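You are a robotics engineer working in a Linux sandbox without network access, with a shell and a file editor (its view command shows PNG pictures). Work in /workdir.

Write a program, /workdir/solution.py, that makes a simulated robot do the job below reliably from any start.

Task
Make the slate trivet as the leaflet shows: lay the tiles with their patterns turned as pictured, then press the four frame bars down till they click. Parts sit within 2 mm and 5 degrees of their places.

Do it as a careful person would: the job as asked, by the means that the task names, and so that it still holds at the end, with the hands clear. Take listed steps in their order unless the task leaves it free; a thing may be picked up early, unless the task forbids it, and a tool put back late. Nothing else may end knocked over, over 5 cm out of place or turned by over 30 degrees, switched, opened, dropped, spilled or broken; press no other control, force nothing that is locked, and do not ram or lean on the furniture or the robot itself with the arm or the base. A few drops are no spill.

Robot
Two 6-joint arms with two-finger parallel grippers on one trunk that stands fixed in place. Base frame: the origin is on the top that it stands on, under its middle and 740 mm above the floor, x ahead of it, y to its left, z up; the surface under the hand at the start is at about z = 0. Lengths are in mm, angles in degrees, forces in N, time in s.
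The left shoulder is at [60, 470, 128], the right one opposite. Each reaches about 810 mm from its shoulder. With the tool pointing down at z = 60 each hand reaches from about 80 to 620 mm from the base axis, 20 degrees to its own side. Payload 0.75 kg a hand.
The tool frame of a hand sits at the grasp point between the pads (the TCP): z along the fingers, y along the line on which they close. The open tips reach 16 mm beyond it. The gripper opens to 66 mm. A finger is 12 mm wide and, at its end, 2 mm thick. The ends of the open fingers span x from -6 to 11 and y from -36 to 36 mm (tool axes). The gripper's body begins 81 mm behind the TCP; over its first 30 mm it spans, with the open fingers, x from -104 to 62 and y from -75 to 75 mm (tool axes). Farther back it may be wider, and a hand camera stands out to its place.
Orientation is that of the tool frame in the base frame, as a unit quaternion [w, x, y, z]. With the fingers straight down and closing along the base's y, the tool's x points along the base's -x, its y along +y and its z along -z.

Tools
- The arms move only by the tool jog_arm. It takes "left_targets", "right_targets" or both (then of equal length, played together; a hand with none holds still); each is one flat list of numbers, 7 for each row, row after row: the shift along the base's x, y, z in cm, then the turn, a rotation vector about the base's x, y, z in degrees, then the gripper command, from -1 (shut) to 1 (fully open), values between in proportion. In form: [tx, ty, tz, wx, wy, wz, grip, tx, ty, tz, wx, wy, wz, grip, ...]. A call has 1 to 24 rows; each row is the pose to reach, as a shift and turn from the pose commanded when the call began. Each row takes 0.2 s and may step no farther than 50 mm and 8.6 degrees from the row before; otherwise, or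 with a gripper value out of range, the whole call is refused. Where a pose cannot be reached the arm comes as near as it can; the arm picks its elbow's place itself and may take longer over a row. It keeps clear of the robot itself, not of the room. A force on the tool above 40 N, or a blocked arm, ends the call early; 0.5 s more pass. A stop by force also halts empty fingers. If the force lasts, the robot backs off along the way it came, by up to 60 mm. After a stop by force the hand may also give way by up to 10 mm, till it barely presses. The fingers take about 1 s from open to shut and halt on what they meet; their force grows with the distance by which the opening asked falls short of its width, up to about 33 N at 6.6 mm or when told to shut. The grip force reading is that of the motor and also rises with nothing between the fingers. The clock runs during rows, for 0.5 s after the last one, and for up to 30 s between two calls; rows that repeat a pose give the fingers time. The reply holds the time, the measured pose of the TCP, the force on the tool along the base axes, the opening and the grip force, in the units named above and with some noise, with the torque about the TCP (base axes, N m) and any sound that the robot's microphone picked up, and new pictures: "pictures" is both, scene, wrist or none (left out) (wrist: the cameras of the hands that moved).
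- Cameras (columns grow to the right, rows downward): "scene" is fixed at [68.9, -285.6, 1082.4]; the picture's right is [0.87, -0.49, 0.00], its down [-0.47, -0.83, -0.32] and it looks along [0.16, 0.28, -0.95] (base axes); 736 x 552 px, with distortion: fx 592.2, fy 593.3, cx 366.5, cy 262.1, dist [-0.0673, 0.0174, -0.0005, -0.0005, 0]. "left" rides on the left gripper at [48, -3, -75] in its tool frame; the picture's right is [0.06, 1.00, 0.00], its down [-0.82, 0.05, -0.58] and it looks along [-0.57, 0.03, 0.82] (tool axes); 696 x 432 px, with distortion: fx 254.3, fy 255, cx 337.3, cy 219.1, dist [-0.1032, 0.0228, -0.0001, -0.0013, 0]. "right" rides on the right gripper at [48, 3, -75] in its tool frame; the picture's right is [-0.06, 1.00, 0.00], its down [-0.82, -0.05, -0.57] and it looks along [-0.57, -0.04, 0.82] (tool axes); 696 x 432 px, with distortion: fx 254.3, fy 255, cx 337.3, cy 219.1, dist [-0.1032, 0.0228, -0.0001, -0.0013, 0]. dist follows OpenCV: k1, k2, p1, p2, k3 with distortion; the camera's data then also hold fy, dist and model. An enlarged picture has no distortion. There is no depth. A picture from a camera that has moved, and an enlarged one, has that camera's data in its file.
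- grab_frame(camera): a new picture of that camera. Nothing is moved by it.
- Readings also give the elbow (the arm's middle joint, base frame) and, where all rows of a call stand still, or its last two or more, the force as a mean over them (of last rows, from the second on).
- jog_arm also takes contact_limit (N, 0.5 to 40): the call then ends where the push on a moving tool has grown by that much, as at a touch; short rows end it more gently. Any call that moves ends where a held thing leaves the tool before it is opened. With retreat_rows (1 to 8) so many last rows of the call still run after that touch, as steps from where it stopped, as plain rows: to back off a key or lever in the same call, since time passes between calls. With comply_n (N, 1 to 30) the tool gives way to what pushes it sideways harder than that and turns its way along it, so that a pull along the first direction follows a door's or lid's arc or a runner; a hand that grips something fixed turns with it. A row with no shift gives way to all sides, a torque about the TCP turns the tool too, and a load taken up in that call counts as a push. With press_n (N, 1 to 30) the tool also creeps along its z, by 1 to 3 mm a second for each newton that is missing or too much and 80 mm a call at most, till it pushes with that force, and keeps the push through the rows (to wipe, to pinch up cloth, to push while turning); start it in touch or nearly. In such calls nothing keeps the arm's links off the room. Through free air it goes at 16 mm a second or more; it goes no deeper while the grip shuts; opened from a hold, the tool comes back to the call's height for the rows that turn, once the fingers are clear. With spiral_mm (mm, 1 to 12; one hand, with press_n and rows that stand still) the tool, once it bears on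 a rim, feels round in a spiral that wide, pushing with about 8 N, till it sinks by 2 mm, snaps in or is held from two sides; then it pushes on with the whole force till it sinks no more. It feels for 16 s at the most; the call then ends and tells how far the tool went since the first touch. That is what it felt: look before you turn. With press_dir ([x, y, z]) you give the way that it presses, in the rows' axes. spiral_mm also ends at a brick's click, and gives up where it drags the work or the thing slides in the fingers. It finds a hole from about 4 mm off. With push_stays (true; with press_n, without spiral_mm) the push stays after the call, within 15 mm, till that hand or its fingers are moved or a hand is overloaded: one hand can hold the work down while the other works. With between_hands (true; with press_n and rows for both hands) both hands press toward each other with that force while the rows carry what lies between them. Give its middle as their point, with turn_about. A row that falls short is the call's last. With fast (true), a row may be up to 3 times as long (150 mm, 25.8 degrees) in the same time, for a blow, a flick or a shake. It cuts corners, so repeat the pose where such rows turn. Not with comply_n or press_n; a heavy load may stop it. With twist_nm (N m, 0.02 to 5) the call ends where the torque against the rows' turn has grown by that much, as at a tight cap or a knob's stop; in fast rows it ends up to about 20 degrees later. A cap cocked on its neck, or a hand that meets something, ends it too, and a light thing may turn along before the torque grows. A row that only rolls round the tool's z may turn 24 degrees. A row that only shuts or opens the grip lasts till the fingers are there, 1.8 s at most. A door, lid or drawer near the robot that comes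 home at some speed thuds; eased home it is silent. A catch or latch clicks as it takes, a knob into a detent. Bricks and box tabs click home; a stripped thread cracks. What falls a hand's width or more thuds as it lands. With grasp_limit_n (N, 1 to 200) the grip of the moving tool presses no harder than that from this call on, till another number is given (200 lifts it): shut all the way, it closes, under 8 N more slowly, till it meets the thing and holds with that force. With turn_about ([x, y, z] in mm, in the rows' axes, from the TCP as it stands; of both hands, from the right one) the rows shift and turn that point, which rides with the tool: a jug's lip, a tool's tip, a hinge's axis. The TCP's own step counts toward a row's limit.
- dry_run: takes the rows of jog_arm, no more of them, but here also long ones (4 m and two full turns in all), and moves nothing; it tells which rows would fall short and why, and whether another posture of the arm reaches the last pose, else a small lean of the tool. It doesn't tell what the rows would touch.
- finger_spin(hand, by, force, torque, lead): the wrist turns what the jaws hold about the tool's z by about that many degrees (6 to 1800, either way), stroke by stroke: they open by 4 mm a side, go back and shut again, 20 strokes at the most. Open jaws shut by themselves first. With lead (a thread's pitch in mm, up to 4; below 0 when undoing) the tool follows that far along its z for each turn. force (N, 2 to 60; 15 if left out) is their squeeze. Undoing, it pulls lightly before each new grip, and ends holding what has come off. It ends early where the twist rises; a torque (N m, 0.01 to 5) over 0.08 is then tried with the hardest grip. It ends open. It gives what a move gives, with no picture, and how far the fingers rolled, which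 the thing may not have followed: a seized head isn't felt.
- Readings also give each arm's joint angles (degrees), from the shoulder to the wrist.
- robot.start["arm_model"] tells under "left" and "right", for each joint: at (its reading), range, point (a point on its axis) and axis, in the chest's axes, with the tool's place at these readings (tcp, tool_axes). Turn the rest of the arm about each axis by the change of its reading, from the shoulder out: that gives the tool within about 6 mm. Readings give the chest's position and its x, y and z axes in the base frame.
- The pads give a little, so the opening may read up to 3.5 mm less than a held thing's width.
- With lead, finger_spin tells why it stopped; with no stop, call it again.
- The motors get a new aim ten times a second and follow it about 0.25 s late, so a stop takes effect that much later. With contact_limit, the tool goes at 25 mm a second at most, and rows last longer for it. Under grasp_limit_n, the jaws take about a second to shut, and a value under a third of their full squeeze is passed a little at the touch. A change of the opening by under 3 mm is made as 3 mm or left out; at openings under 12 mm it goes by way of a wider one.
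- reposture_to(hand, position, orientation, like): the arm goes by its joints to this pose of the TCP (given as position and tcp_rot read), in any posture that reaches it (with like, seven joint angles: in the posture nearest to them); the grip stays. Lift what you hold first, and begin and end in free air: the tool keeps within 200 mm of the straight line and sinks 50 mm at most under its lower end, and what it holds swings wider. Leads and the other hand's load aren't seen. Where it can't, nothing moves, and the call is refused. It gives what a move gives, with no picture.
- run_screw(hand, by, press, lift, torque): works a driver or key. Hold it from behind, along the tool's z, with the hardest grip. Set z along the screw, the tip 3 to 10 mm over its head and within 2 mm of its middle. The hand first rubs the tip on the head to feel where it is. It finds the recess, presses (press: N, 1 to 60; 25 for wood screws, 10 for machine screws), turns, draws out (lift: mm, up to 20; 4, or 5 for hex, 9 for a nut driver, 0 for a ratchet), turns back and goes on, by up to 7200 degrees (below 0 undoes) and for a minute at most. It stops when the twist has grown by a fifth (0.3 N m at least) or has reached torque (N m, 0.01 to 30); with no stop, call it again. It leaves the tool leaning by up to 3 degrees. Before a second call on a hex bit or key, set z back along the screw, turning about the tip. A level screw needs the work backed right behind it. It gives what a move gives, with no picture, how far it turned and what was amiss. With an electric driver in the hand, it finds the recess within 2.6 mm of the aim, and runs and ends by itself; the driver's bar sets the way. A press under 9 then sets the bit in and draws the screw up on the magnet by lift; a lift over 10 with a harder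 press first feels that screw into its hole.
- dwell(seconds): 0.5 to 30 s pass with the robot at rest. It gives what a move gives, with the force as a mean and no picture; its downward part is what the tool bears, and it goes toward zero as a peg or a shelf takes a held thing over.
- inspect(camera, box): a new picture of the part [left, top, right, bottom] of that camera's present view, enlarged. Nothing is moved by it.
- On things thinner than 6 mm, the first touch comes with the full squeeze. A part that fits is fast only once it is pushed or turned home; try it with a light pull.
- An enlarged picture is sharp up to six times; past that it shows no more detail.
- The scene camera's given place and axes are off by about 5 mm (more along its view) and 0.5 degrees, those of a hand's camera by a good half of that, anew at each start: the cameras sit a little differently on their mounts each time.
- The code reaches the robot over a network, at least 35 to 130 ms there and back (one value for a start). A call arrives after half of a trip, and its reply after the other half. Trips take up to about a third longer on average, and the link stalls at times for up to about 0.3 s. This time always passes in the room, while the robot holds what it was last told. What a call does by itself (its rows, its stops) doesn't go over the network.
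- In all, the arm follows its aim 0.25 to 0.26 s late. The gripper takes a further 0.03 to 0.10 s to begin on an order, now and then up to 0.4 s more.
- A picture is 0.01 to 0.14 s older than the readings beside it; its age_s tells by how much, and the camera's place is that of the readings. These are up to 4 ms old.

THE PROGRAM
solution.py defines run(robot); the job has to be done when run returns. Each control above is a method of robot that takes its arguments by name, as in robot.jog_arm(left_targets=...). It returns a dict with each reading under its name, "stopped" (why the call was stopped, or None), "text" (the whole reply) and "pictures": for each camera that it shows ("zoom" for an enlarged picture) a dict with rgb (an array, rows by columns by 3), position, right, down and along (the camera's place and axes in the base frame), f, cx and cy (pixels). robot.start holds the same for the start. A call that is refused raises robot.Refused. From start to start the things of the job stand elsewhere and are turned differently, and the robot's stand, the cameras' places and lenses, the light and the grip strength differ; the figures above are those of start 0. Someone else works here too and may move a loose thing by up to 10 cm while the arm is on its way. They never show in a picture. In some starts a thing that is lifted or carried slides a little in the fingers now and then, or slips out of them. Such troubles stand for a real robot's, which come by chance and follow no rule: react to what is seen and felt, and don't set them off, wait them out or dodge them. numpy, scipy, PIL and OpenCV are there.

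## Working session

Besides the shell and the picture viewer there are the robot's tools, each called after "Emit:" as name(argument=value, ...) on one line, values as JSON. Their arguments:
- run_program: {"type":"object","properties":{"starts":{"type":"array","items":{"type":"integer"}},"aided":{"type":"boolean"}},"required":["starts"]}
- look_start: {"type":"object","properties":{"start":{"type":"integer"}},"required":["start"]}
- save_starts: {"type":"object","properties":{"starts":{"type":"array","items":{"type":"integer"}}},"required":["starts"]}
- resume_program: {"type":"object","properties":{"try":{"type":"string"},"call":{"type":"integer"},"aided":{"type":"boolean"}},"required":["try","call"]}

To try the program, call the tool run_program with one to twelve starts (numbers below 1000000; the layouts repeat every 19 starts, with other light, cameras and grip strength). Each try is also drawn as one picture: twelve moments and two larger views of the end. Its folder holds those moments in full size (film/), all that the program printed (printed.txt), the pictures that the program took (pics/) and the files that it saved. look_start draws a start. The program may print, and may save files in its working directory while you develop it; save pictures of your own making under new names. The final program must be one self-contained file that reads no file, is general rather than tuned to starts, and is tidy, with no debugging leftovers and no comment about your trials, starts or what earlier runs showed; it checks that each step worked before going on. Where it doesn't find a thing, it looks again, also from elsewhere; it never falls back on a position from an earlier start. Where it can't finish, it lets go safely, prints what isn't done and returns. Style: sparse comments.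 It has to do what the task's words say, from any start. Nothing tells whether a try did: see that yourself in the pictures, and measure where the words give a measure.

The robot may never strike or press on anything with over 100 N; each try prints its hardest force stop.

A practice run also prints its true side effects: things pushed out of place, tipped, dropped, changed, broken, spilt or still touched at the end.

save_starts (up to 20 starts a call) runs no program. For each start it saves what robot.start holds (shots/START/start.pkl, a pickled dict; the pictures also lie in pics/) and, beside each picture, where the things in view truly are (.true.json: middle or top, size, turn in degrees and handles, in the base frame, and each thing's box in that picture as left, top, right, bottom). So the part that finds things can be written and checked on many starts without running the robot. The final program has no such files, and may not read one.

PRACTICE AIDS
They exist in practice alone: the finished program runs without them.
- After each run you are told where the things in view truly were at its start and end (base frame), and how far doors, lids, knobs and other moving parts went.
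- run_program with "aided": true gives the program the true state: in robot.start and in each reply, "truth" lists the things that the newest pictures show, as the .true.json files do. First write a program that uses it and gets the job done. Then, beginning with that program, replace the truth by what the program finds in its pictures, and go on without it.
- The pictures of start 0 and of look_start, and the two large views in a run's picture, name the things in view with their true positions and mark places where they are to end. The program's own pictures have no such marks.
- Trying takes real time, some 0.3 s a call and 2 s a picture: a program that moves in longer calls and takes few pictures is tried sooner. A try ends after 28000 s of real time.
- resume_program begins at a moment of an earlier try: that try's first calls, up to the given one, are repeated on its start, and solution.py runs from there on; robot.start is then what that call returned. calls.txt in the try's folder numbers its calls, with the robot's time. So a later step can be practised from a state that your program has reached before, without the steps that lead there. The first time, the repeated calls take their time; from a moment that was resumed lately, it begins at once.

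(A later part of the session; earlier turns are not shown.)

```bash
cd /workdir/dev; cat p1.py p2.py p3.py p4.py
```

```text
"""Lays the tiles of the slate trivet and presses its frame bars home.

Every part is found in pictures by fitting its edges. The hand cameras measure the
part and the base together, so that the soft arms' errors drop out.
"""
import itertools
from collections import Counter, namedtuple

import cv2
import numpy as np
from scipy.spatial.transform import Rotation

X, Y, Z = np.eye(3)


# ---------------------------------------------------------------- poses

def pose(turn=(0, 0, 0), shift=(0, 0, 0)):
    """4x4 pose from a rotation vector in degrees and a shift in mm."""
    T = np.eye(4)
    T[:3, :3] = cv2.Rodrigues(np.radians(np.asarray(turn, float)))[0]
    T[:3, 3] = shift
    return T


def shifted(x=0.0, y=0.0, z=0.0):
    return pose(shift=(x, y, z))


def frame(axes, origin):
    """The pose whose x, y and z axes are nearest to those given."""
    u, _, vt = np.linalg.svd(np.array(axes, float).T)
    T = pose(shift=origin)
    T[:3, :3] = u @ vt
    return T


def inv(T):
    U = np.eye(4)
    U[:3, :3] = T[:3, :3].T
    U[:3, 3] = -T[:3, :3].T @ T[:3, 3]
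    return U


def apply(T, points):
    return np.asarray(points, float) @ T[:3, :3].T + T[:3, 3]


def turn_of(T):
    return Rotation.from_matrix(T[:3, :3]).as_rotvec(degrees=True)


def gap(A, B):
    """Turn and shift, in the common frame's axes, that lead from pose A to pose B."""
    return turn_of(B[:3, :3] @ A[:3, :3].T), B[:3, 3] - A[:3, 3]


def about(point, turn, shift=(0, 0, 0)):
    return pose(shift=np.add(point, shift)) @ pose(turn) @ pose(shift=np.negative(point))


def heading(T):
    return np.degrees(np.arctan2(T[1, 0], T[0, 0]))


def lean(T):
    return np.degrees(np.arccos(np.clip(T[2, 2], -1, 1)))


def wrap(angle, period=360.0):
    return (angle + period / 2) % period - period / 2


def length(v):
    return np.linalg.norm(v, axis=-1)


def unit(v):
    return v / (length(v)[..., None] + 1e-12)


# ---------------------------------------------------------------- edge fitting

class View:
    """One picture with its lens; `given` is the camera's pose as the robot reports it."""

    def __init__(self, picture):
        self.rgb = cv2.GaussianBlur(picture["rgb"].astype(np.float32), (0, 0), 0.7)
        self.size = np.array(self.rgb.shape[1::-1])
        self.focal = np.array([picture["f"], picture.get("fy", picture["f"])])
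        self.centre = np.array([picture["cx"], picture["cy"]])
        self.dist = picture.get("dist")
        self.given = frame([picture[k] for k in ("right", "down", "along")], picture["position"])
        self.pose, self.q = self.given, None
        self.clear = np.ones(self.rgb.shape[:2], np.uint8)

    def pixels(self, points):
        xy = np.clip(points[..., :2] / np.maximum(points[..., 2:], 1.0), -20, 20)
        if self.dist is not None:
            k1, k2, p1, p2, k3 = self.dist
            x, y = xy[..., 0], xy[..., 1]
            r = x * x + y * y
            g = 1 + r * (k1 + r * (k2 + r * k3))
            xy = np.stack([x * g + 2 * p1 * x * y + p2 * (r + 2 * x * x),
                           y * g + 2 * p2 * x * y + p1 * (r + 2 * y * y)], -1)
        return np.clip(xy * self.focal + self.centre, -2e4, 2e4)

    def colours(self, uv):
        maps = uv.reshape(len(uv), -1, 2).astype(np.float32)
        out = cv2.remap(self.rgb, maps, None, cv2.INTER_LINEAR, borderMode=cv2.BORDER_REPLICATE)
        return out.reshape(*uv.shape[:-1], 3)

    def shows(self, uv):
        inside = ((uv > 2) & (uv < self.size - 3)).all(-1)
        at = np.clip(np.rint(uv), 0, self.size - 1).astype(int)
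        return inside & (self.clear[at[..., 1], at[..., 0]] > 0)

    def cover(self, points, margin):
        """Marks the outline of these points (camera frame), grown by margin px, as hidden."""
        hull = cv2.convexHull(np.rint(self.pixels(points)).astype(np.int32))
        cv2.fillConvexPoly(self.clear, hull, 0)
        cv2.polylines(self.clear, [hull], True, 0, max(1, int(2 * margin)))

    def flat(self, xs, ys, z):
        """The plane at height z as seen from above: its colours, and where it shows."""
        grid = np.stack([*np.meshgrid(xs, ys, indexing="ij"), np.full((len(xs), len(ys)), z)], -1)
        points = apply(inv(self.pose), grid)
        uv = self.pixels(points)
        return self.colours(uv), self.shows(uv) & (points[..., 2] > 0.4 * length(points))


ANY, DARK, LIGHT = np.zeros(3), np.full(3, -0.58), np.full(3, 0.58)
WHITE, WOOD = np.array([0.0, 0.35, 0.94]), np.array([0.9, -0.3, -0.3])


def edge(a, b, outward, step, colour=ANY, weight=1.0, plain=False):
    """Short pieces of the line a-b, with the colour's step inward and whether the inside is plain."""
    a, b = np.asarray(a, float), np.asarray(b, float)
    n = max(1, int(round(length(b - a) / step)))
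    middles = a + (np.arange(n)[:, None] + 0.5) / n * (b - a)
    rest = np.r_[0.45 * (b - a) / n, outward, colour, weight, plain]
    return np.hstack([middles, np.tile(rest, (n, 1))])


def unhidden(points, boxes):
    """Which points the camera sees past the boxes, each given as (pose, size) in its frame."""
    seen = np.ones(len(points), bool)
    for T, size in boxes:
        start = inv(T)[:3, 3]
        ray = apply(inv(T), points - 0.5 * unit(points)) - start
        ray[abs(ray) < 1e-9] = 1e-9
        half = size / 2 + 0.6 * (X + Y)
        a, b = (-half - start) / ray, (half - start) / ray
        near, far = np.minimum(a, b).max(1), np.maximum(a, b).min(1)
        seen &= ~((near < far) & (near < 1) & (far > 0))
    return seen


def edge_peaks(view, middle, span, normal, colour, plain, reach, count):
    """Offsets along each normal, and strengths, of the sharpest colour steps within reach."""
    offsets = np.arange(-np.ceil(reach.max()) - 2, np.ceil(reach.max()) + 2.1)
    line = middle[:, None] + offsets[:, None] * normal[:, None]
    strip = line[:, None] + np.linspace(-1, 1, 7)[:, None, None] * span[:, None, None]
    profile = view.colours(strip).mean(1)
    step = profile[:, :-2] - profile[:, 2:]
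    signed = (step * colour[:, None]).sum(2)
    slope = np.where(colour.any(1)[:, None], signed, length(step))
    level = profile[:, 1:-1].mean(2)
    slope = slope * (130 / (level + 30)) ** 0.5
    a, b, c = slope[:, :-2], slope[:, 1:-1], slope[:, 2:]
    where = offsets[2:-2] + 0.5 * (a - c) / np.minimum(a - 2 * b + c, -1e-6)
    peak = (b >= a) & (b > c) & (abs(where) <= reach[:, None]) & view.shows(line[:, 2:-2])
    height = np.where(peak, np.maximum(b - 4, 0), 0)
    best = np.argsort(-height, 1)[:, :count]
    height = np.take_along_axis(height, best, 1)
    where = np.clip(np.take_along_axis(where, best, 1), -999, 999)
    spots = middle[:, None, None] + (where[..., None] - (3, 7, 11))[..., None] * normal[:, None, None]
    inside = view.colours(spots[:, None] + np.linspace(-1, 1, 3)[:, None, None, None] * span[:, None, None, None]).mean(1)
    patchy = length(inside[:, :, 1:] - inside[:, :, :1]).max(2) * plain[:, None]
    return where, height / (height + 14) * (0.35 + 0.65 / (1 + (patchy / 20) ** 4))


class Fit:
    """A fitted pose, the share of its edges that the picture bears out, and its spread."""

    def __init__(self, T, support=0.0, pieces=0, spread=None, score=0.0):
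        self.T, self.support, self.pieces, self.score = T, support, pieces, score
        self.spread = np.full(6, 99.0) if spread is None else spread


def fit(view, T, model, doubt, pivot=(0, 0, 0), boxes=(), tries=150):
    """Fits a model's pose T in the camera frame, starting from many guesses at once.

    model(eye) gives the edges seen from eye. doubt is the spread of T: turns about the
    pivot and shifts, in the model's axes. boxes (camera frame) may hide edges.
    """
    doubt = np.asarray(doubt, float)
    rng = np.random.default_rng(0)
    moved, result = np.zeros(6), Fit(T)
    for scale, starts in ((1.0, tries), (0.25, tries // 4), (0.0, 1)):
        now = T @ about(pivot, moved[:3], moved[3:])
        pieces = model(inv(now)[:3, 3])
        points = apply(now, pieces[:, :3])
        middle = view.pixels(points)
        span = view.pixels(apply(now, pieces[:, :3] + pieces[:, 3:6])) - middle
        keep = (points[:, 2] > 25) & (length(span) > 0.8) & unhidden(points, boxes)
        keep &= view.shows(middle + span) & view.shows(middle - span)
        if keep.sum() < 8:
            return Fit(now)
        pieces, middle, span = pieces[keep], middle[keep], span[keep]
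        normal = unit(span) @ np.array([[0.0, 1.0], [-1.0, 0.0]])
        outward = view.pixels(apply(now, pieces[:, :3] + 0.5 * pieces[:, 6:9])) - middle
        normal *= np.where((normal * outward).sum(1) < 0, -1, 1)[:, None]
        J = np.stack([((view.pixels(apply(T @ about(pivot, d[:3], d[3:]), pieces[:, :3])) - middle)
                       * normal).sum(1) / 0.01 for d in moved + 0.01 * np.eye(6)], 1)
        sway = np.minimum(scale * length(J * doubt), 28.0)
        where, strength = edge_peaks(view, middle, span, normal, pieces[:, 9:12], pieces[:, 13],
                                     2.5 * sway + 3.0, 6 if scale else 2)
        weight = pieces[:, 12]
        guesses = rng.normal(size=(starts, 6)) * doubt * scale
        guesses[0] = 0
        widths = np.geomspace(np.full(len(J), 0.8), 0.8 + 0.45 * sway, 12 if scale else 5)[::-1]
        for width in widths:
            miss = where - (guesses @ J.T)[..., None]
            near = strength * np.exp(-0.5 * (miss / width[:, None]) ** 2)
            share = near / (near.sum(2, keepdims=True) + 0.15)
            trust = share.sum(2) * weight / width ** 2
            pull = (share * miss).sum(2) * weight / width ** 2
            stiffness = np.einsum("sn,ni,nj->sij", trust, J, J, optimize=True) + np.diag(doubt ** -2.0)
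            push = pull @ J - (guesses + moved) / doubt ** 2
            guesses = guesses + np.linalg.solve(stiffness, push[..., None])[..., 0]
        miss = where - (guesses @ J.T)[..., None]
        near = (strength * np.exp(-0.5 * (miss / (1.0 + 0.04 * sway[:, None])) ** 2)).max(2)
        scores = (np.log1p(near / 0.15) - 0.7) @ weight - 0.5 * (((guesses + moved) / doubt) ** 2).sum(1)
        best = scores.argmax()
        moved = moved + guesses[best]
        result = Fit(T @ about(pivot, moved[:3], moved[3:]),
                     (near[best] > 0.15) @ weight / weight.sum(), len(J),
                     np.sqrt(np.diag(np.linalg.inv(stiffness[best]))), scores[best])
        result.dbg = (pieces, middle, normal, where, strength, miss[best], near[best])  # DEV
    return result



# ---------------------------------------------------------------- the things
# World frame: origin in the middle of the base's top face, x away from the robot, z up.
# Hand frame: origin between the fingertips, z up the fingers, y along the jaws, camera at -x.

PITCH, RIB_WIDTH, RIB_TOP = 52.0, 2.45, 3.0
BASE = np.array([193.0, 245.0])
MAT_TOP, TABLE_TOP = -10.0, -22.0
MAT = np.array([(-187.0, -364.0), (112.0, 364.0)])
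PEG_RADIUS, PEG_TOP, HOLE_RADIUS = 3.5, 11.0, 3.8
PEGS = {"short": (50.6, 114.4), "long": (88.45, 86.0)}
HOLES = {"short": 50.6, "long": 86.0}
TILE = np.array([48.0, 48.0, 10.0])
SIZES = {"sun": TILE, "rust": TILE, "gray": TILE, "corner": TILE,
         "short": np.array([157.0, 17.0, 12.0]), "long": np.array([243.0, 17.0, 12.0])}
SIGNS = list(itertools.product((-1, 1), repeat=2))
CORNERS = np.array(list(itertools.product((-0.5, 0.5), repeat=3)))
PEG_FEET = np.array([(a * x, b * y, 0.0) for x, y in PEGS.values() for a, b in SIGNS])


def base_edges(eye):
    found = []
    for axis, (n, m) in enumerate(((3, 4), (4, 3))):
        u, v = np.eye(3)[axis], np.eye(3)[1 - axis]
        for i, j, s in itertools.product(range(n + 1), range(m), (-1, 1)):
            across = (i - n / 2) * PITCH + s * RIB_WIDTH / 2
            c = u * across + v * (j - (m - 1) / 2) * PITCH + Z * RIB_TOP
            facing = (eye[axis] - across) * s > 0
            found.append(edge(c - 21 * v, c + 21 * v, s * u, 10, WHITE, 0.5 if facing else 1.0))
        for s in (-1, 1):
            c, half = s * u * BASE[axis] / 2, BASE[1 - axis] / 2 - 28
            if (eye - c) @ u * s < 0:
                found.append(edge(c - half * v, c + half * v, s * u, 10, WOOD))
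    for foot, s in itertools.product(PEG_FEET, (-1, 1)):
        side = s * unit(np.cross(Z, eye - foot))
        c = foot + side * PEG_RADIUS
        found.append(edge(c + Z, c + 7 * Z, side, 3, DARK))
    return np.vstack(found)


def polygon(corners, colour, step):
    corners = np.asarray(corners, float)
    return np.vstack([edge(a, b, unit(np.cross(b - a, Z)), step, colour)
                      for a, b in zip(corners, np.roll(corners, -1, 0))])


def arc(centre, radius, angles):
    return [np.add(centre, (radius * np.cos(a), radius * np.sin(a), 0)) for a in np.radians(angles)]


# The patterns end just short of the sides named with them, and stand in for those sides.
PATTERNS = {"sun": (polygon(arc((23.2, 0, 5.3), 17.15, np.linspace(90, 270, 9)), DARK, 6), X),
            "corner": (polygon([(23.4, 23.4, 5.4), (-23.45, 23.4, 5.4), (23.4, -23.45, 5.4)], LIGHT, 6), X + Y)}


def part_edges(kind, eye):
    half, found, bordered = SIZES[kind] / 2, [], ANY
    if kind in PATTERNS:
        pattern, bordered = PATTERNS[kind]
        found.append(pattern)
    for axis, (a, b) in itertools.product(range(3), SIGNS):
        along, u, v = np.eye(3)[axis], a * np.eye(3)[(axis + 1) % 3], b * np.eye(3)[(axis + 2) % 3]
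        c = (u + v) * half
        top = c[2] * eye[2] > 0
        if max(unit(eye - c) @ u, unit(eye - c) @ v) > 0.02 and not (top and c @ bordered > 0):
            reach = along * (half - 1.5)
            found.append(edge(c - reach, c + reach, u + v, 5 + half[axis] / 20, ANY,
                              1.0 if top else 0.35, top and kind not in HOLES))
    if kind in HOLES and abs(unit(eye)[2]) > 0.3:
        for s in (-1, 1):
            centre = s * HOLES[kind], 0, np.sign(eye[2]) * half[2]
            found.append(polygon(arc(centre, HOLE_RADIUS * 1.05, range(0, 360, 45)), DARK, 9))
    return np.vstack(found)


def trivet_edges(laid, eye):
    found = [base_edges(eye)]
    for part in laid:
        pieces = part_edges(part.kind, apply(inv(part.T), eye))
        pieces = pieces[pieces[:, 12] == 1]
        pieces[:, :9] = (pieces[:, :9].reshape(-1, 3) @ part.T[:3, :3].T).reshape(-1, 9)
        pieces[:, :3] += part.T[:3, 3]
        pieces[:, 12] = 0.4
        found.append(pieces)
    return np.vstack(found)


def finger_edges(opening):
    found = []
    for s in (-1, 1):
        far, near = np.array([5.03, s * opening / 2, 0]), np.array([-5.03, s * opening / 2, 0])
        outer = near + s * 1.1 * Y
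        up_far, up_outer = np.array([0.263, s * 0.051, 1]), np.array([-0.208, s * 0.415, 1])
        found += [edge(near + 0.8 * X, far - 0.8 * X, -Z, 2.4, DARK, 2.0),
                  edge(far + up_far, far + 16 * up_far, X, 3, DARK),
                  edge(outer + up_outer, outer + 19 * up_outer, -X - Z, 3, DARK)]
    return np.vstack(found)


BLADE = np.array([(-5, 0, 0), (5, 0, 0), (-5, 1.2, 0), (5, 1.2, 0),
                  (-17, 25, 57), (-17, 3, 57), (20, 2.8, 56), (20, 25, 56)], float)
KNUCKLE = np.array([(-19, 6, 58), (-21, 38, 59), (-8, 60, 76), (20, 2.8, 56), (18, 4, 85), (18, 60, 85)])


def finger_shapes(opening):
    return [(shape + Y * opening / 2) * (1, s, 1) for shape in (BLADE, KNUCKLE) for s in (-1, 1)]


# ---------------------------------------------------------------- the arms

class Trouble(Exception):
    """A step did not work out as it should."""


JOINTS = [0, 1, 3, 4, 5, 6]
PLAY = np.array([0.12, 0.6, 0.35, 0.15, 0.2, 0.15])
STIFFNESS = np.array([1.0, 3.5, 2.5, 1.5, 2.5, 1.0])  # N m per degree
TIP = shifted(3.5, 0, 16) @ pose((0, 180, 0))
OPEN = 66.0
# Spread of an arm's unknowns: joint zeros, sag, hand mount, and the robot's pose in the world.
ARM_DOUBT = np.r_[[2.5] * 6, 0.3, 0.3, [0.4] * 3, [1.0] * 3, 0.05, 0.05, 2.0, 30, 30, 1.0]


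class Arm:
    """One arm, moved in the world frame through a model that its camera keeps calibrated."""

    def __init__(self, robot, side):
        self.robot, self.side = robot, side
        self.sign = 1 if side == "left" else -1
        model = robot.start["arm_model"][side]
        chest = np.array(robot.start["chest position"])
        self.zero = np.array(model["at"], float)[JOINTS]
        self.limits = np.array(model["range"], float)[JOINTS]
        self.pivots = np.array(model["point"])[JOINTS] + chest
        self.axes = unit(np.array(model["axis"])[JOINTS])
        self.tool = frame(model["tool_axes"], model["tcp"] + chest)
        self.stand, self.errors, self.sightings = np.eye(4), np.zeros(len(ARM_DOUBT)), []
        self.rest, self.sounds, self.strains = shifted(270, self.sign * 430, 220), Counter(), {}
        self.read(robot.start)
        self.aim, self.slack, self.bias, self.grip = self.q, np.zeros(6), np.zeros(6), OPEN
        self.mount = inv(self.chain(self.q)[0]) @ View(robot.start["pictures"][side]).given
        self.eye = inv(TIP) @ self.mount

    def chain(self, q):
        """The tool's pose and each joint's pivot and axis, in the robot's frame."""
        T, pivots, axes = np.eye(4), [], []
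        for pivot, axis, angle in zip(self.pivots, self.axes, q - self.zero):
            pivots.append(apply(T, pivot))
            axes.append(T[:3, :3] @ axis)
            link = pose(axis * angle)
            link[:3, 3] = pivot - link[:3, :3] @ pivot
            T = T @ link
        return T @ self.tool, np.array(pivots), np.array(axes)

    def jacobian(self, q):
        T, pivots, axes = self.chain(q)
        return T, np.vstack([axes.T, np.radians(np.cross(axes, T[:3, 3] - pivots)).T])

    def placed(self, errors=None):
        """The robot's frame in the world."""
        errors = self.errors if errors is None else errors
        return pose(errors[14:17], errors[17:]) @ self.stand

    def shoulder(self):
        return apply(self.placed(), self.pivots[1])

    def hand(self, q=None, errors=None):
        q = self.q if q is None else q
        errors = self.errors if errors is None else errors
        upper, fore = np.sin(np.radians(q[1] + 11)), np.cos(np.radians(q[1] + q[2] - 90))
        true = q + errors[:6] + np.r_[0, errors[6] * (upper + fore), errors[7] * fore, 0, 0, 0]
        return self.placed(errors) @ self.chain(true)[0] @ TIP @ pose(errors[8:11], errors[11:14])

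    def joints_for(self, tool, q):
        """The joint readings, near q, at which the robot reports this tool pose."""
        for _ in range(4):
            T, J = self.jacobian(q)
            J = J / np.repeat([0.06, 0.04], 3)[:, None]
            miss = np.r_[gap(T, tool)] / np.repeat([0.06, 0.04], 3)
            q = q + np.linalg.solve(J.T @ J + 10 * np.eye(6), J.T @ miss)
        return q

    def read(self, reply):
        w, *xyz = reply[self.side + "_tcp_rot"]
        tool = frame(Rotation.from_quat([*xyz, w]).as_matrix().T, reply[self.side + "_position"])
        self.q = self.joints_for(tool, np.array(reply[self.side + "_joint angles"], float)[JOINTS])
        self.opening = reply[self.side + "_grip_width"]
        self.force = np.array(reply[self.side + "_force"])
        self.sounds.update(sound for sound in ("snap", "click", "pop") if sound in str(reply.get("heard")))

    def solve(self, T, q=None):
        """Joints that put the hand at T, or None if it is out of reach."""
        robot = self.placed()
        if q is None:
            out = apply(inv(robot), apply(T, 200 * Z)) - self.pivots[1]
            bearing = -self.sign * np.degrees(np.arctan2(out[1], out[0]))
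            q = np.array([bearing, 20, 80, 0, 80, wrap(bearing + self.sign * heading(T))])
        for _ in range(25):
            turn, shift = gap(self.hand(q), T)
            if length(turn) < 0.01 and length(shift) < 0.03:
                inside = (q > self.limits[:, 0] + 6) & (q < self.limits[:, 1] - 6)
                return q if inside.all() and q[2] > 30 else None
            J = self.jacobian(q + self.errors[:6])[1]
            tip = robot[:3, :3].T @ (shift + np.cross(np.radians(turn), T[:3, :3] @ TIP[:3, 3]))
            step = np.linalg.solve(J.T @ J + 1e-3 * np.eye(6), J.T @ np.r_[turn @ robot[:3, :3], tip])
            q = q + step * min(1, 20 / abs(step).max())
        return None

    def line(self, start, end, step=25.0):
        """Joints along the straight way between two postures."""
        a, b = self.hand(start)[:3, 3], self.hand(end)[:3, 3]
        count = int(max(length(b - a) / step, abs(end - start).max() / 6)) + 1
        way = []
        for t in np.arange(1, count) / count:
            q = start + t * (end - start)
            T = self.hand(q)
            T[:3, 3] = a + t * (b - a)
            straight = self.solve(T, q)
            way.append(q if straight is None else straight)
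        return way + [end]

    def send(self, aims):
        """Commands these joints, a row or more each."""
        rows, last = [], self.aim
        for aim in aims:
            turn, shift = gap(self.chain(last)[0], self.chain(aim)[0])
            count = int(max(length(turn) / 8, length(shift) / 45)) + 1
            rows += list(np.linspace(last, aim, count + 1)[1:])
            last = aim
        for first in range(0, len(rows), 20):
            start, targets = self.chain(self.aim)[0], []
            for aim in rows[first:first + 20]:
                turn, shift = gap(start, self.chain(aim)[0])
                targets += [*(shift / 10), *turn, self.grip / 33 - 1]
            reply = self.robot.jog_arm(**{self.side + "_targets": [float(v) for v in targets]})
            self.aim = aim
            self.read(reply)
            if reply["stopped"]:
                self.aim, self.slack, self.bias = self.q, np.zeros(6), np.zeros(6)
                raise Trouble(f"the {self.side} arm was stopped: {reply['stopped']}")

    def follow(self, way, touching=False):
        """Runs through these joints, leading each by its friction. In free air it ends unloaded."""
        last, aims = self.aim - self.bias - self.slack if touching else self.q, []
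        if not touching:
            self.bias = self.aim - self.q - self.slack
        for q in way:
            self.slack = np.clip(self.slack + 4 * (q - last), -PLAY, PLAY)
            aims.append(q + self.bias + self.slack)
            last = q
        aims += [aims[-1]] * 2
        if not touching:
            aims.append(aims[-1] - self.slack)
            self.slack = np.zeros(6)
        self.send(aims)
        if not touching:
            self.bias = self.aim - self.q

    def goal(self, T):
        q = self.solve(T, self.q)
        q = self.solve(T) if q is None else q
        if q is None:
            raise Trouble("a pose is out of reach")
        return q

    def go(self, T, within=3.0, rounds=4, step=20.0):
        """Moves the hand straight to T and corrects until it is within so many mm (or mm per axis)."""
        goal = self.goal(T)
        for _ in range(rounds):
            self.follow(self.line(self.q, goal, step))
            turn, shift = gap(self.hand(), T)
            if (abs(shift) < within).all() and length(turn) < 0.7 * np.max(within) or length(self.force) > 7.5:
                break

    def push(self, T, force=(0, 0, 0), steps=3):
        """Aims at T against what the hand touches, and so far past it that the soft joints give this force."""
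        goal, last = self.goal(T), self.aim - self.bias - self.slack
        _, pivots, axes = self.chain(goal)
        into = inv(self.placed())
        torques = np.cross(axes, apply(into, T[:3, 3]) - pivots) @ into[:3, :3] @ force / 1000
        self.follow(np.linspace(last, goal + torques / STIFFNESS, steps + 1)[1:], touching=True)

    def ease(self, T):
        """Moves on to T, making up for the error so far, and leaves the joints loaded as they are."""
        self.bias = self.aim - self.q - self.slack
        self.push(T)

    def feel(self):
        """Presses down lightly and feels round in a spiral until the held part sinks."""
        rows = {self.side + "_targets": [0, 0, 0, 0, 0, 0, self.grip / 33 - 1] * 6}
        self.read(self.robot.jog_arm(**rows, press_n=2, press_dir=[0, 0, -1], spiral_mm=4))
        self.aim, self.slack, self.bias = self.q, np.zeros(6), np.zeros(6)

    def relax(self):
        self.slack = np.zeros(6)
        self.send(np.linspace(self.aim, self.q + self.bias, 3)[1:])

    def set_grip(self, opening):
        self.grip = float(np.clip(opening, 0, OPEN))
        self.send([self.aim] * 3)

    def look(self, box=None):
        """A picture from the hand's camera; its `pose` is the camera's place in the world."""
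        if box is None:
            picture = self.robot.grab_frame(camera=self.side)["pictures"][self.side]
        else:
            picture = self.robot.inspect(camera=self.side, box=[int(v) for v in box])["pictures"]["zoom"]
        view = View(picture)
        self.q = view.q = self.joints_for(view.given @ inv(self.mount), self.q)
        view.pose = self.hand() @ self.eye
        for finger in finger_shapes(self.opening):
            view.cover(apply(inv(self.eye), finger), 0.012 * view.focal[0])
        return view

    def find_fingers(self):
        """Measures where the camera really sits from the open fingertips."""
        view = self.look((200, 110, 480, 284))
        view.clear[:] = 1
        found = fit(view, inv(self.mount) @ TIP, lambda eye: finger_edges(self.opening),
                    [0.3, 0.3, 0.3, 3.5, 3.5, 3.5], tries=600)
        say("fingers", self.side, found.support, inv(found.T)[:3, 3])  # DEV
        if found.support > 0.85:
            self.eye = inv(found.T)
        return found.support > 0.85

    def learn(self, view, base):
        """Refines the arm's model from a fit of the base in one of its pictures."""
        self.sightings = self.sightings[:4] + self.sightings[4:][-9:]
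        noise = np.hypot(base.spread / 2, np.repeat([0.12, 0.35], 3))
        self.sightings.append((view.q, inv(base.T) @ inv(self.eye), noise))

        def misses(errors):
            return np.concatenate([np.r_[gap(self.hand(q, errors), seen)] / noise
                                   for q, seen, noise in self.sightings])

        for _ in range(3 if len(self.sightings) < 5 else 1):
            miss = misses(self.errors)
            J = np.stack([misses(self.errors + d) - miss for d in np.diag(ARM_DOUBT * 1e-3)], 1) / 1e-3
            weight = 1 / (1 + (miss / 3) ** 2) if len(self.sightings) > 4 else np.ones(len(miss))
            self.errors = self.errors - ARM_DOUBT * np.linalg.solve(
                (J.T * weight) @ J + np.eye(J.shape[1]), (J.T * weight) @ miss + self.errors / ARM_DOUBT)
        view.pose, self.strains = self.hand(view.q) @ self.eye, {}
```

```bash
cd /workdir/dev; cat p5.py p6.py
```

```text
# ---------------------------------------------------------------- finding things

def spot_base(view):
    """The wooden base amid the green mat, in the frame of the view's pose; None if unseen."""
    xs, ys = np.arange(0, 660, 3.0), np.arange(-450, 450, 3.0)
    rgb, seen = view.flat(xs, ys, -TABLE_TOP)
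    green = (rgb[..., 1] - rgb[..., 0]) / (rgb[..., 1] + rgb[..., 0] + 20)
    green = (np.clip((green - 0.02) / 0.07, -1, 1) * seen).astype(np.float32)
    grid = np.stack([*np.meshgrid(*[np.arange(-60, 61) * 3.0] * 2, indexing="ij"), np.zeros((121, 121))], -1)
    best, place = 0.6, None
    for yaw in range(-12, 13, 3):
        beyond = (abs(apply(pose(-Z * yaw), grid)[..., :2]) - BASE / 2).max(-1)
        ring, rim = (beyond > 0) & (beyond < 20), (beyond < 0) & (beyond > -20)
        score = cv2.filter2D(green, -1, (ring / ring.sum() - rim / rim.sum()).astype(np.float32))
        i, j = np.unravel_index(score.argmax(), score.shape)
        if score[i, j] > best:
            best, place = score[i, j], pose(Z * yaw, (xs[i], ys[j], -TABLE_TOP))
    return place


class Part:
    """A tile or a bar. A sun's half disc lies at its +x, a corner's cream at its +x +y."""

    def __init__(self, kind, T, score=0.0):
        self.kind, self.T, self.score = kind, T, score
        self.place, self.nudged = None, False
        self.face, self.top = None, None  # a bar's grain as last seen, and before it was first lifted

    @property
    def size(self):
        return SIZES[self.kind]

    def box(self):
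        return self.T, self.size

    def roll(self):
        """How a bar lies turned about its length: 0, +-90 on its side, or +-180 upside down."""
        return 90 * round(np.degrees(np.arctan2(self.T[2, 1], self.T[2, 2])) / 90) * (self.kind in HOLES)

    def width(self, in_hand):
        return abs(np.round(in_hand[1, :3])) @ self.size


def tones(rgb):
    """Redness, yellowness and lightness."""
    log = np.log(rgb + 8)
    return np.stack([log[..., 0] - log[..., 1], log[..., 1] - log[..., 2], log.mean(-1)], -1)


def read_pattern(view, T):
    """The kind of the tile at T, and T turned to match its pattern; None if it is no tile."""
    x, y = (a.ravel() for a in np.meshgrid(*[np.linspace(-20, 20, 17)] * 2))
    best, result = 1.0, None
    for quarter in range(4):
        turned = T @ pose(Z * 90 * quarter)
        uv = view.pixels(apply(inv(view.pose) @ turned, np.stack([x, y, 0 * x + TILE[2] / 2], 1)))
        tone, seen = tones(view.colours(uv)), view.shows(uv)
        disc = np.hypot(x - 23, y)
        for kind, one, other, channel, least in (("corner", x + y > 4, x + y < -4, 2, 0.15),
                                                 ("sun", disc < 12, disc > 21, 0, 0.14)):
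            one, other = tone[one & seen], tone[other & seen]
            if len(one) < 8 or len(other) < 8:
                continue
            contrast = (np.percentile(one[:, channel], 15) - np.percentile(other[:, channel], 85)) / least
            if contrast > best and abs(np.median(other[:, 0]) - 0.02) < 0.17:
                best, result = contrast, (kind, turned)
    if result or seen.sum() < 60:
        return result
    low, high = np.percentile(tone[seen], (8, 92), axis=0)
    if low[0] > 0.26 or low[0] > max(0.15, high[1]):
        return "rust", T
    if low[0] > -0.16 and high[0] < 0.13 and high[1] < 0.07 and high[2] - low[2] < 0.5 and low[2] > 3.9:
        return "gray", T
    return None


def read_grain(view, bar):
    """The streaks of the wood on a bar's upper face; zero where the view does not show them."""
    along = np.arange(0.5, bar.size[0] / 2 - 2)
    along = along[abs(along - HOLES[bar.kind]) > 7]
    grid = np.stack(np.meshgrid(np.r_[-along[::-1], along], np.linspace(-5.5, 5.5, 12), bar.size[2] / 2), -1)[:, :, 0]
    uv = view.pixels(apply(inv(view.pose) @ bar.T, grid))
    red, seen = np.log(view.colours(uv)[..., 0] + 8), view.shows(uv).all(0)
    return (cv2.GaussianBlur((red - red.mean(0)) * seen, (0, 0), 3, sigmaY=0.7) * seen).ravel()


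def likeness(grain, other):
    return max(unit(grain * (turned != 0)) @ unit(turned * (grain != 0)) for turned in (other, other[::-1]))


def recognise(view, kind, T):
    """What the colours say of a part fitted at T: its kind and pose, or None."""
    if kind not in HOLES:
        return read_pattern(view, T)
    if (abs(T[:2, 3]) < BASE / 2 + 5).all():  # the base's pale rim and its pegs have a bar's edges
        spine = apply(T, np.linspace(-X, X, 25) * HOLES[kind]) + Z * SIZES[kind][2] / 2
        uv = view.pixels(apply(inv(view.pose), spine))
        tone = tones(view.colours(uv))[view.shows(uv)]
        if T[2, 3] < 1 or T[2, 3] < 12 and len(tone) and np.median(tone[:, 0] - tone[:, 1] / 2) < 0.085:
            return None
    return kind, T


def measure(view, kind, T, doubt, others=(), tries=150):
    """Fits a part near the world pose T; the result is a world pose too."""
    into = inv(view.pose)
    found = fit(view, into @ T, lambda eye: part_edges(kind, eye), doubt,
                boxes=[(into @ other.T, other.size) for other in others], tries=tries)
    found.T = view.pose @ found.T
    return found


def off_the_mat(xy):
    return np.r_[xy - np.clip(xy, MAT[0] + 14, MAT[1] - 14), 0]


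def resting_poses(kind, xy, yaw):
    """The ways in which a part seen at xy may lie: flat, on its side, or over the mat's or base's edge."""
    size, flat, outside = SIZES[kind], pose(Z * yaw, (*xy, 0)), off_the_mat(xy)
    floors = [MAT_TOP] * int(length(outside) < 26) + [TABLE_TOP] * int(length(outside) > 16)
    if (abs(xy) < BASE / 2 + 10).all():
        floors = [0.0, TILE[2]]
    poses = [shifted(z=z + size[2] / 2) @ flat for z in floors]
    if kind in HOLES:
        poses += [shifted(z=z + size[1] / 2) @ flat @ pose(X * 90) for z in floors]
    if 0 < length(outside) < (85 if kind in HOLES else 50):
        hinge = unit(np.cross(Z, outside))
        turns = [hinge * 14, hinge * 26]
        if kind in HOLES:
            along, across = flat[:3, 0], flat[:3, 1]
            turns = [across * np.sign(across @ hinge) * a + along * np.sign(along @ hinge) * b
                     for a, b in ((7, 0), (4, 14), (2, 30))]
        poses += [about((*xy, MAT_TOP + 2), turn) @ shifted(z=MAT_TOP + 2) @ flat for turn in turns]
    beside = np.r_[xy - np.clip(xy, 15 - BASE / 2, BASE / 2 - 15), 0]
    if kind not in HOLES and 0 < length(beside) < 45:
        poses += [about((*xy, z), unit(np.cross(Z, beside)) * angle) @ shifted(z=z) @ flat
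                  for angle, z in ((16, 1), (32, 7), (48, 11))]
    return poses


def bar_guesses(xy, yaw, seen):
    """The bars of which a red streak of the length seen may be a piece."""
    guesses = []
    for kind in HOLES:
        rest = (SIZES[kind][0] - seen) / 2
        if rest > -20:
            guesses += [(kind, xy + along * pose(Z * yaw)[:2, 0], yaw) for along in ((-rest, rest) if rest > 9 else (0,))]
    return guesses


def identify(view, guesses, others=(), spread=4.0):
    """The part that the view shows, given guesses (kind, xy, yaw) at it; or None."""
    best = None
    for kind, xy, yaw in guesses:
        doubt = (8, 3, 2, spread * 1.5, spread, spread) if kind in HOLES else (5, 5, 6, spread, spread, 3)
        for T in resting_poses(kind, xy, yaw):
            found = measure(view, kind, T, doubt, others)
            found = measure(view, kind, found.T, np.multiply(doubt, 0.5), others, 40)
            named, score = recognise(view, kind, found.T), found.score * found.support ** 3
            if named and found.support > 0.7 and found.pieces > 14 and TABLE_TOP - 4 < found.T[2, 3] < 35:
                if score > (best.score if best else 10):
                    best = Part(*named, score)
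    if best and best.kind in PATTERNS:
        best.T = measure(view, best.kind, best.T, (3, 3, 2, 1.5, 1.5, 4), others, 40).T
    # A bar clicks only the right way up; one that has rolled off the mat has its top facing outward.
    if best and best.T[:3, 2] @ (off_the_mat(best.T[:2, 3]) if best.roll() % 180 else Z) < 0:
        best.T = best.T @ pose(X * 180)
    return best


def is_new(view, part, known):
    """Whether the part is other than the known ones; a picture tells little along its line of sight."""
    sight = unit(part.T[:3, 3] - view.pose[:3, 3])
    for other in known:
        between = part.T[:3, 3] - other.T[:3, 3]
        if length(np.cross(sight, between) if other.kind == part.kind else between) < 8:
            return False
    return True


def off_limits(points, robot):
    """Where, on the table, the leaflet and the robot's own feet stand."""
    own = apply(inv(robot), points)[..., :2]
    return ((length(own) < 58) | (length(abs(own) - (60, 470)) < 112) | (own[..., 0] < 20)
            | (abs(own[..., 1]) > 580) | (points[..., 0] > 230)
            | (points[..., 0] > 146) & (abs(points[..., 1]) < 225))


def typical(tone, expected, within):
    near = tone[abs(tone[:, 0] - expected[0]) < within, :2]
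    return np.median(near, 0) if len(near) > 300 else np.asarray(expected)


def proposals(views, robot, known=()):
    """Where colours that are neither mat nor wood hint at parts: a list of guesses for each."""
    step, level = 1.5, -4.0
    xs, ys = np.arange(-400, 240, step), np.arange(-660, 660, step)
    grid = np.stack([*np.meshgrid(xs, ys, indexing="ij"), np.full((len(xs), len(ys)), level)], -1)
    free = ~off_limits(grid, robot)
    on_mat = ((grid[..., :2] > MAT[0]) & (grid[..., :2] < MAT[1])).all(-1)
    green = (cv2.erode(on_mat.astype(np.uint8), np.ones((17, 17))) > 0) & (abs(grid[..., :2]) > BASE / 2 + 14).any(-1)
    best = np.full(free.shape, 0.55)
    odd, red = np.zeros((2, *free.shape), np.uint8)
    for view in views:
        rgb, seen = view.flat(xs, ys, level)
        tone = tones(rgb)
        wood = typical(tone[~on_mat & free & seen], (0.19, 0.32), 0.1)
        mat = typical(tone[green & seen], wood - (0.37, 0.14), 0.1)
        redness, yellowness = tone[..., 0] - wood[0], tone[..., 1] - wood[1]
        reddish = (redness > 0) & (redness - 0.5 * yellowness > 0.075) | green & (redness > -0.04)
        pale = (tone[..., 0] > mat[0] + 0.075) & (green | (redness + 0.5 * yellowness < -0.14))
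        steep = -unit(grid - view.pose[:3, 3])[..., 2] * (seen & free)
        use = steep > best
        best[use], red[use], odd[use] = steep[use], reddish[use], (reddish | pale)[use]
    for part in known:
        outline = (apply(part.T, CORNERS * (part.size + 3))[:, 1::-1] - (ys[0], xs[0])) / step
        for mask in (odd, red):
            cv2.fillConvexPoly(mask, cv2.convexHull(np.rint(outline).astype(np.int32)), 0)

    def disc(diameter):
        return cv2.getStructuringElement(cv2.MORPH_ELLIPSE, (int(diameter / step) | 1,) * 2)

    def world(column, row):
        return np.array([xs[0] + row * step, ys[0] + column * step])

    odd = cv2.morphologyEx(cv2.morphologyEx(odd, cv2.MORPH_CLOSE, disc(4)), cv2.MORPH_OPEN, disc(8))
    filled = cv2.filter2D(odd.astype(np.float32), -1, disc(56) / disc(56).sum())
    filled *= cv2.filter2D(odd.astype(np.float32), -1, disc(34) / disc(34).sum()) > 0.85
    smooth = cv2.GaussianBlur(odd.astype(np.float32), (0, 0), 2)
    slope = cv2.Sobel(smooth, -1, 0, 1) + 1j * cv2.Sobel(smooth, -1, 1, 0)
    hints, thin = [], red & odd
    while filled.max() > 0.55 and len(hints) < 30:
        row, column = np.unravel_index(filled.argmax(), filled.shape)
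        near = slope[max(row - 22, 0):row + 23, max(column - 22, 0):column + 23]
        hints.append([("rust", world(column, row), np.degrees(np.angle((near ** 4).sum())) / 4)])
        cv2.circle(filled, (int(column), int(row)), int(38 / step), 0, -1)
    thin &= 1 - cv2.dilate(cv2.morphologyEx(odd, cv2.MORPH_OPEN, disc(36)), disc(18))
    thin = cv2.morphologyEx(thin, cv2.MORPH_CLOSE, disc(12))
    for contour in cv2.findContours(thin, cv2.RETR_EXTERNAL, cv2.CHAIN_APPROX_NONE)[0]:
        middle, (a, b), angle = cv2.minAreaRect(contour)
        reach, yaw = max(a, b) * step, 90 - angle if a > b else -angle
        if reach > 90:
            hints.append(bar_guesses(world(*middle), yaw, min(reach, SIZES["long"][0])))
        elif 24 < reach < 44:  # the half disc of a sun whose cream looks like the table
            hints += [[("rust", world(*middle) + s * 14.5 * pose(Z * yaw)[:2, 1], yaw)] for s in (-1, 1)]
    proposals.dbg = (odd, thin, best)  # DEV
    return hints


def parts_in(views, robot, known=()):
    """All parts, besides the known ones, that these views show."""
    parts = []
    for guesses in proposals(views, robot, known):
        outline = np.vstack([apply(pose(Z * yaw, (*xy, -4)), CORNERS * SIZES[kind] * scale)
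                             for kind, xy, yaw in guesses for scale in (0.4, 0.8, 1.2)])

        def worth(view):
            share = view.shows(view.pixels(apply(inv(view.pose), outline))).mean()
            return share and 4 * share + unit(view.pose[:3, 3] - outline.mean(0))[2]

        for view in sorted(filter(worth, views), key=worth, reverse=True)[:2]:
            part = identify(view, guesses, known)
            if part and is_new(view, part, [*parts, *known]):
                parts.append(part)
            if part:
                break
    return parts


def part_on_trivet(view, kind, known):
    """A part of this kind that lies astray on the trivet, where colours tell little; or None."""
    model, yaws = (kind, range(0, 180, 15)) if kind in HOLES else ("rust", range(0, 90, 18))
    fits = [measure(view, model, pose(Z * yaw, (x, y, 13)), (5, 5, 5, 6, 6, 4), tries=24)
            for x, y, yaw in itertools.product(range(-100, 101, 20), range(-120, 121, 20), yaws)]
    fits = [found for found in fits if all(length(found.T[:3, 3] - other.T[:3, 3]) > 7 for other in known)]
    for found in sorted(fits, key=lambda found: -found.score)[:8]:
        part = identify(view, [(model, found.T[:2, 3], heading(found.T))], known, 2.0)
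        if part and part.kind == kind and is_new(view, part, known):
            return part
    return None


# ---------------------------------------------------------------- planning

def box_distance(points, T, size):
    beyond = abs(apply(inv(T), points)) - np.asarray(size) / 2
    return length(np.maximum(beyond, 0)) + np.minimum(beyond.max(-1), 0)


def filled(low, high, step):
    axes = [np.linspace(a, b, int((b - a) / step) + 2) for a, b in zip(low, high)]
    return np.array(list(itertools.product(*axes)))


GRIPPER = np.vstack([filled((-60, -75, 97), (108, 75, 130), 26), filled((-80, -25, 78), (-40, 25, 130), 30),
                     filled((-60, -50, 160), (115, 50, 200), 45)])


def hand_points(opening):
    finger = [(x, y, z) for z in (0, 3, 6, 10, 15, 22, 32, 44, 57)
              for x in (-6 - 0.21 * z, 0, 6 + 0.26 * z) for y in (0.05 * z, 2 + 0.415 * z)]
    finger = np.vstack([finger, KNUCKLE]) + Y * opening / 2
    return np.vstack([finger, finger * (1, -1, 1), GRIPPER])


def clearance(points, robot, parts):
    """How far the points stay from the furniture, the robot, the base and these parts."""
    own = apply(inv(robot), points)
    x, y, z = points.T
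    mat = shifted(*MAT.mean(0), TABLE_TOP), (*(MAT[1] - MAT[0]), 2 * (MAT_TOP - TABLE_TOP))
    pegs = length(points[:, None, :2] - PEG_FEET[:, :2]).min(1) - PEG_RADIUS
    gaps = [z - TABLE_TOP, box_distance(points, *mat), np.maximum(pegs, z - PEG_TOP),
            box_distance(points, shifted(z=MAT_TOP), (*(BASE + 16), -2 * MAT_TOP)),
            length(own[:, :2]) - np.where(own[:, 2] < 80, 58, 36),
            length(abs(own[:, :2]) - (60, 470)) - np.where(own[:, 2] < 25, 115, 90),
            np.maximum.reduce([0.87 * (132 + 0.55 * z - x), abs(y) - 226, z - 290])]
    return min(gap.min() for gap in gaps + [box_distance(points, *part.box()) for part in parts])


def resting(part):
    """The part's pose, raised to where it does not sink into the mat or the table."""
    points = apply(part.T, filled(-part.size / 2, part.size / 2, 12))
    on_mat = ((points[:, :2] > MAT[0] + 8) & (points[:, :2] < MAT[1] - 8)).all(1)
    return shifted(z=max(0, (np.where(on_mat, MAT_TOP, TABLE_TOP) - points[:, 2]).max() - 0.5)) @ part.T


class Place:
    """Where a part belongs, and the turns about the vertical with which it looks the same."""

    def __init__(self, kind, x, y, yaw, turns):
        self.kind, self.part, self.checked = kind, None, False
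        self.T = pose(Z * yaw, (x, y, SIZES[kind][2] / 2))
        self.poses = [self.T @ pose(Z * turn) for turn in range(0, 360, 360 // turns)]

    def nearest(self, T):
        return min(self.poses, key=lambda P: abs(wrap(heading(P) - heading(T))))

    def has_about(self, part):
        """Whether the part lies so nearly in place that fingertips can slide it there."""
        turn, shift = gap(self.nearest(part.T), part.T)
        return part.kind == self.kind and length(turn) < 25 and length(shift[:2]) < 20

    def distance(self, part):
        return box_distance(apply(self.T, filled(-SIZES[self.kind] / 2, SIZES[self.kind] / 2, 9)), *part.box()).min()


def leaflet():
    """The places, in the order of the leaflet's steps."""
    return ([Place("sun", 0, s * PITCH / 2, -90 * s, 1) for s in (-1, 1)]
            + [Place("rust", a * PITCH, b * PITCH / 2, 0, 4) for a, b in SIGNS]
            + [Place("gray", 0, s * 1.5 * PITCH, 0, 4) for s in (-1, 1)]
            + [Place("corner", a * PITCH, b * 1.5 * PITCH, np.degrees(np.arctan2(-b, -a)) - 45, 1)
               for a, b in SIGNS]
            + [Place("short", 0, s * PEGS["short"][1], 0, 2) for s in (-1, 1)]
            + [Place("long", s * PEGS["long"][0], 0, 90, 2) for s in (-1, 1)])


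def grasps(part):
    """(cost, hand pose in the part's frame) for each way to hold it."""
    height, upright = part.size[1 if part.roll() % 180 else 2], pose(X * -part.roll())
    if part.kind in HOLES:
        hole, end = HOLES[part.kind], part.size[0] / 2
        offsets = [(0, 3 - hole), (0, 3 + hole), (1, 0), (1, hole / 2), (1, -hole / 2), (6, end - 11), (6, 11 - end)]
        yaws, steepest, depth = (0, 180), 30, 6.0
    else:
        offsets = [(0, 0), (0.6, -6), (0.6, 6)]
        yaws, steepest, depth = (0, 90, 180, 270), 50, 5.0
    return [(cost + (pitch / 13) ** 2 + 0.2 * (pitch < 0),
             upright @ pose(Z * yaw) @ pose(Y * pitch, (offset, 0, height / 2 - depth + abs(pitch) / 20)))
            for yaw in yaws for cost, offset in offsets for pitch in range(-steepest, steepest + 1, 10)]


def setting_down(part, spot, grasp):
    """The pose in which to let the part go at a spot: tipped, if it is to roll or the hand would lean too far."""
    if part.roll():
        T = spot @ pose(X * (part.roll() - 47 * np.sign(part.roll())))
    else:
        T = spot @ pose(unit(np.cross(grasp[:3, 2], Z)) * max(0, lean(grasp) - 30))
    return shifted(z=MAT_TOP - apply(T, CORNERS * part.size)[:, 2].min()) @ T


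def toppling(part, hand):
    """The shift of the leaning hand by which its upper finger rolls a tipped bar over."""
    return 19 * hand[:3, 2] * (X + Y) * bool(part.roll())


def strain(arm, T):
    """What it costs to work at T with this arm: little in a bent posture, infinite out of reach."""
    key = tuple(np.round(T[:3] * (300, 300, 300, 1)).ravel())
    if key not in arm.strains:
        q, above = arm.solve(T), arm.solve(shifted(z=32) @ T)
        forearm = np.linspace(arm.pivots[1], apply(inv(arm.placed()) @ T, 100 * Z), 20)
        arm.strains[key] = np.inf if q is None or above is None or length(forearm[:, :2]).min() < 95 else (
            (max(0, 56 - above[2]) / 12) ** 2 + (max(0, abs(q[5]) - 150) / 10) ** 2)
    return arm.strains[key]


def carrying_height(part, grasp):
    """High enough for the far end of a part that sags in the fingers."""
    return 36 + 0.15 * (part.size[0] / 2 + abs(grasp[0, 3])) * (part.kind in HOLES)


def route(arm, start, T, points, parts, height):
    """Joints from start up to a height, across and down to T, clear of everything; or None."""
    def raised(P, q=None):
        for z in np.linspace(height, 22 + (height - 36) / 2, 4):
            joints = arm.solve(shifted(z=max(0, z - P[2, 3])) @ P, q)
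            if joints is not None:
                return joints
        return None

    end, first, last = arm.solve(T), raised(arm.hand(start), start), raised(T)
    if end is None or last is None:
        return None
    first = start if first is None else first

    def room(q):
        return clearance(apply(arm.hand(q), points), arm.placed(), parts)

    least = min(2, room(first) - 1)
    detours = [[]]
    for x, y, z in ((-50, 170, height), (-100, 60, height), (-110, 280, height), (-70, 220, 130)):
        turned = [arm.hand(first), arm.hand(last)]
        for P in turned:
            P[:3, 3] = x, arm.sign * y, z
        detours.append([arm.solve(P) for P in turned])
    for detour in detours:
        if any(q is None for q in detour):
            continue
        stops = [first, *detour, last]
        across = [q for a, b in zip(stops, stops[1:]) for q in arm.line(a, b)]
        if all(room(q) > least for q in across):
            return arm.line(start, first, 12) + across + arm.line(last, end, 15)
    return None
```

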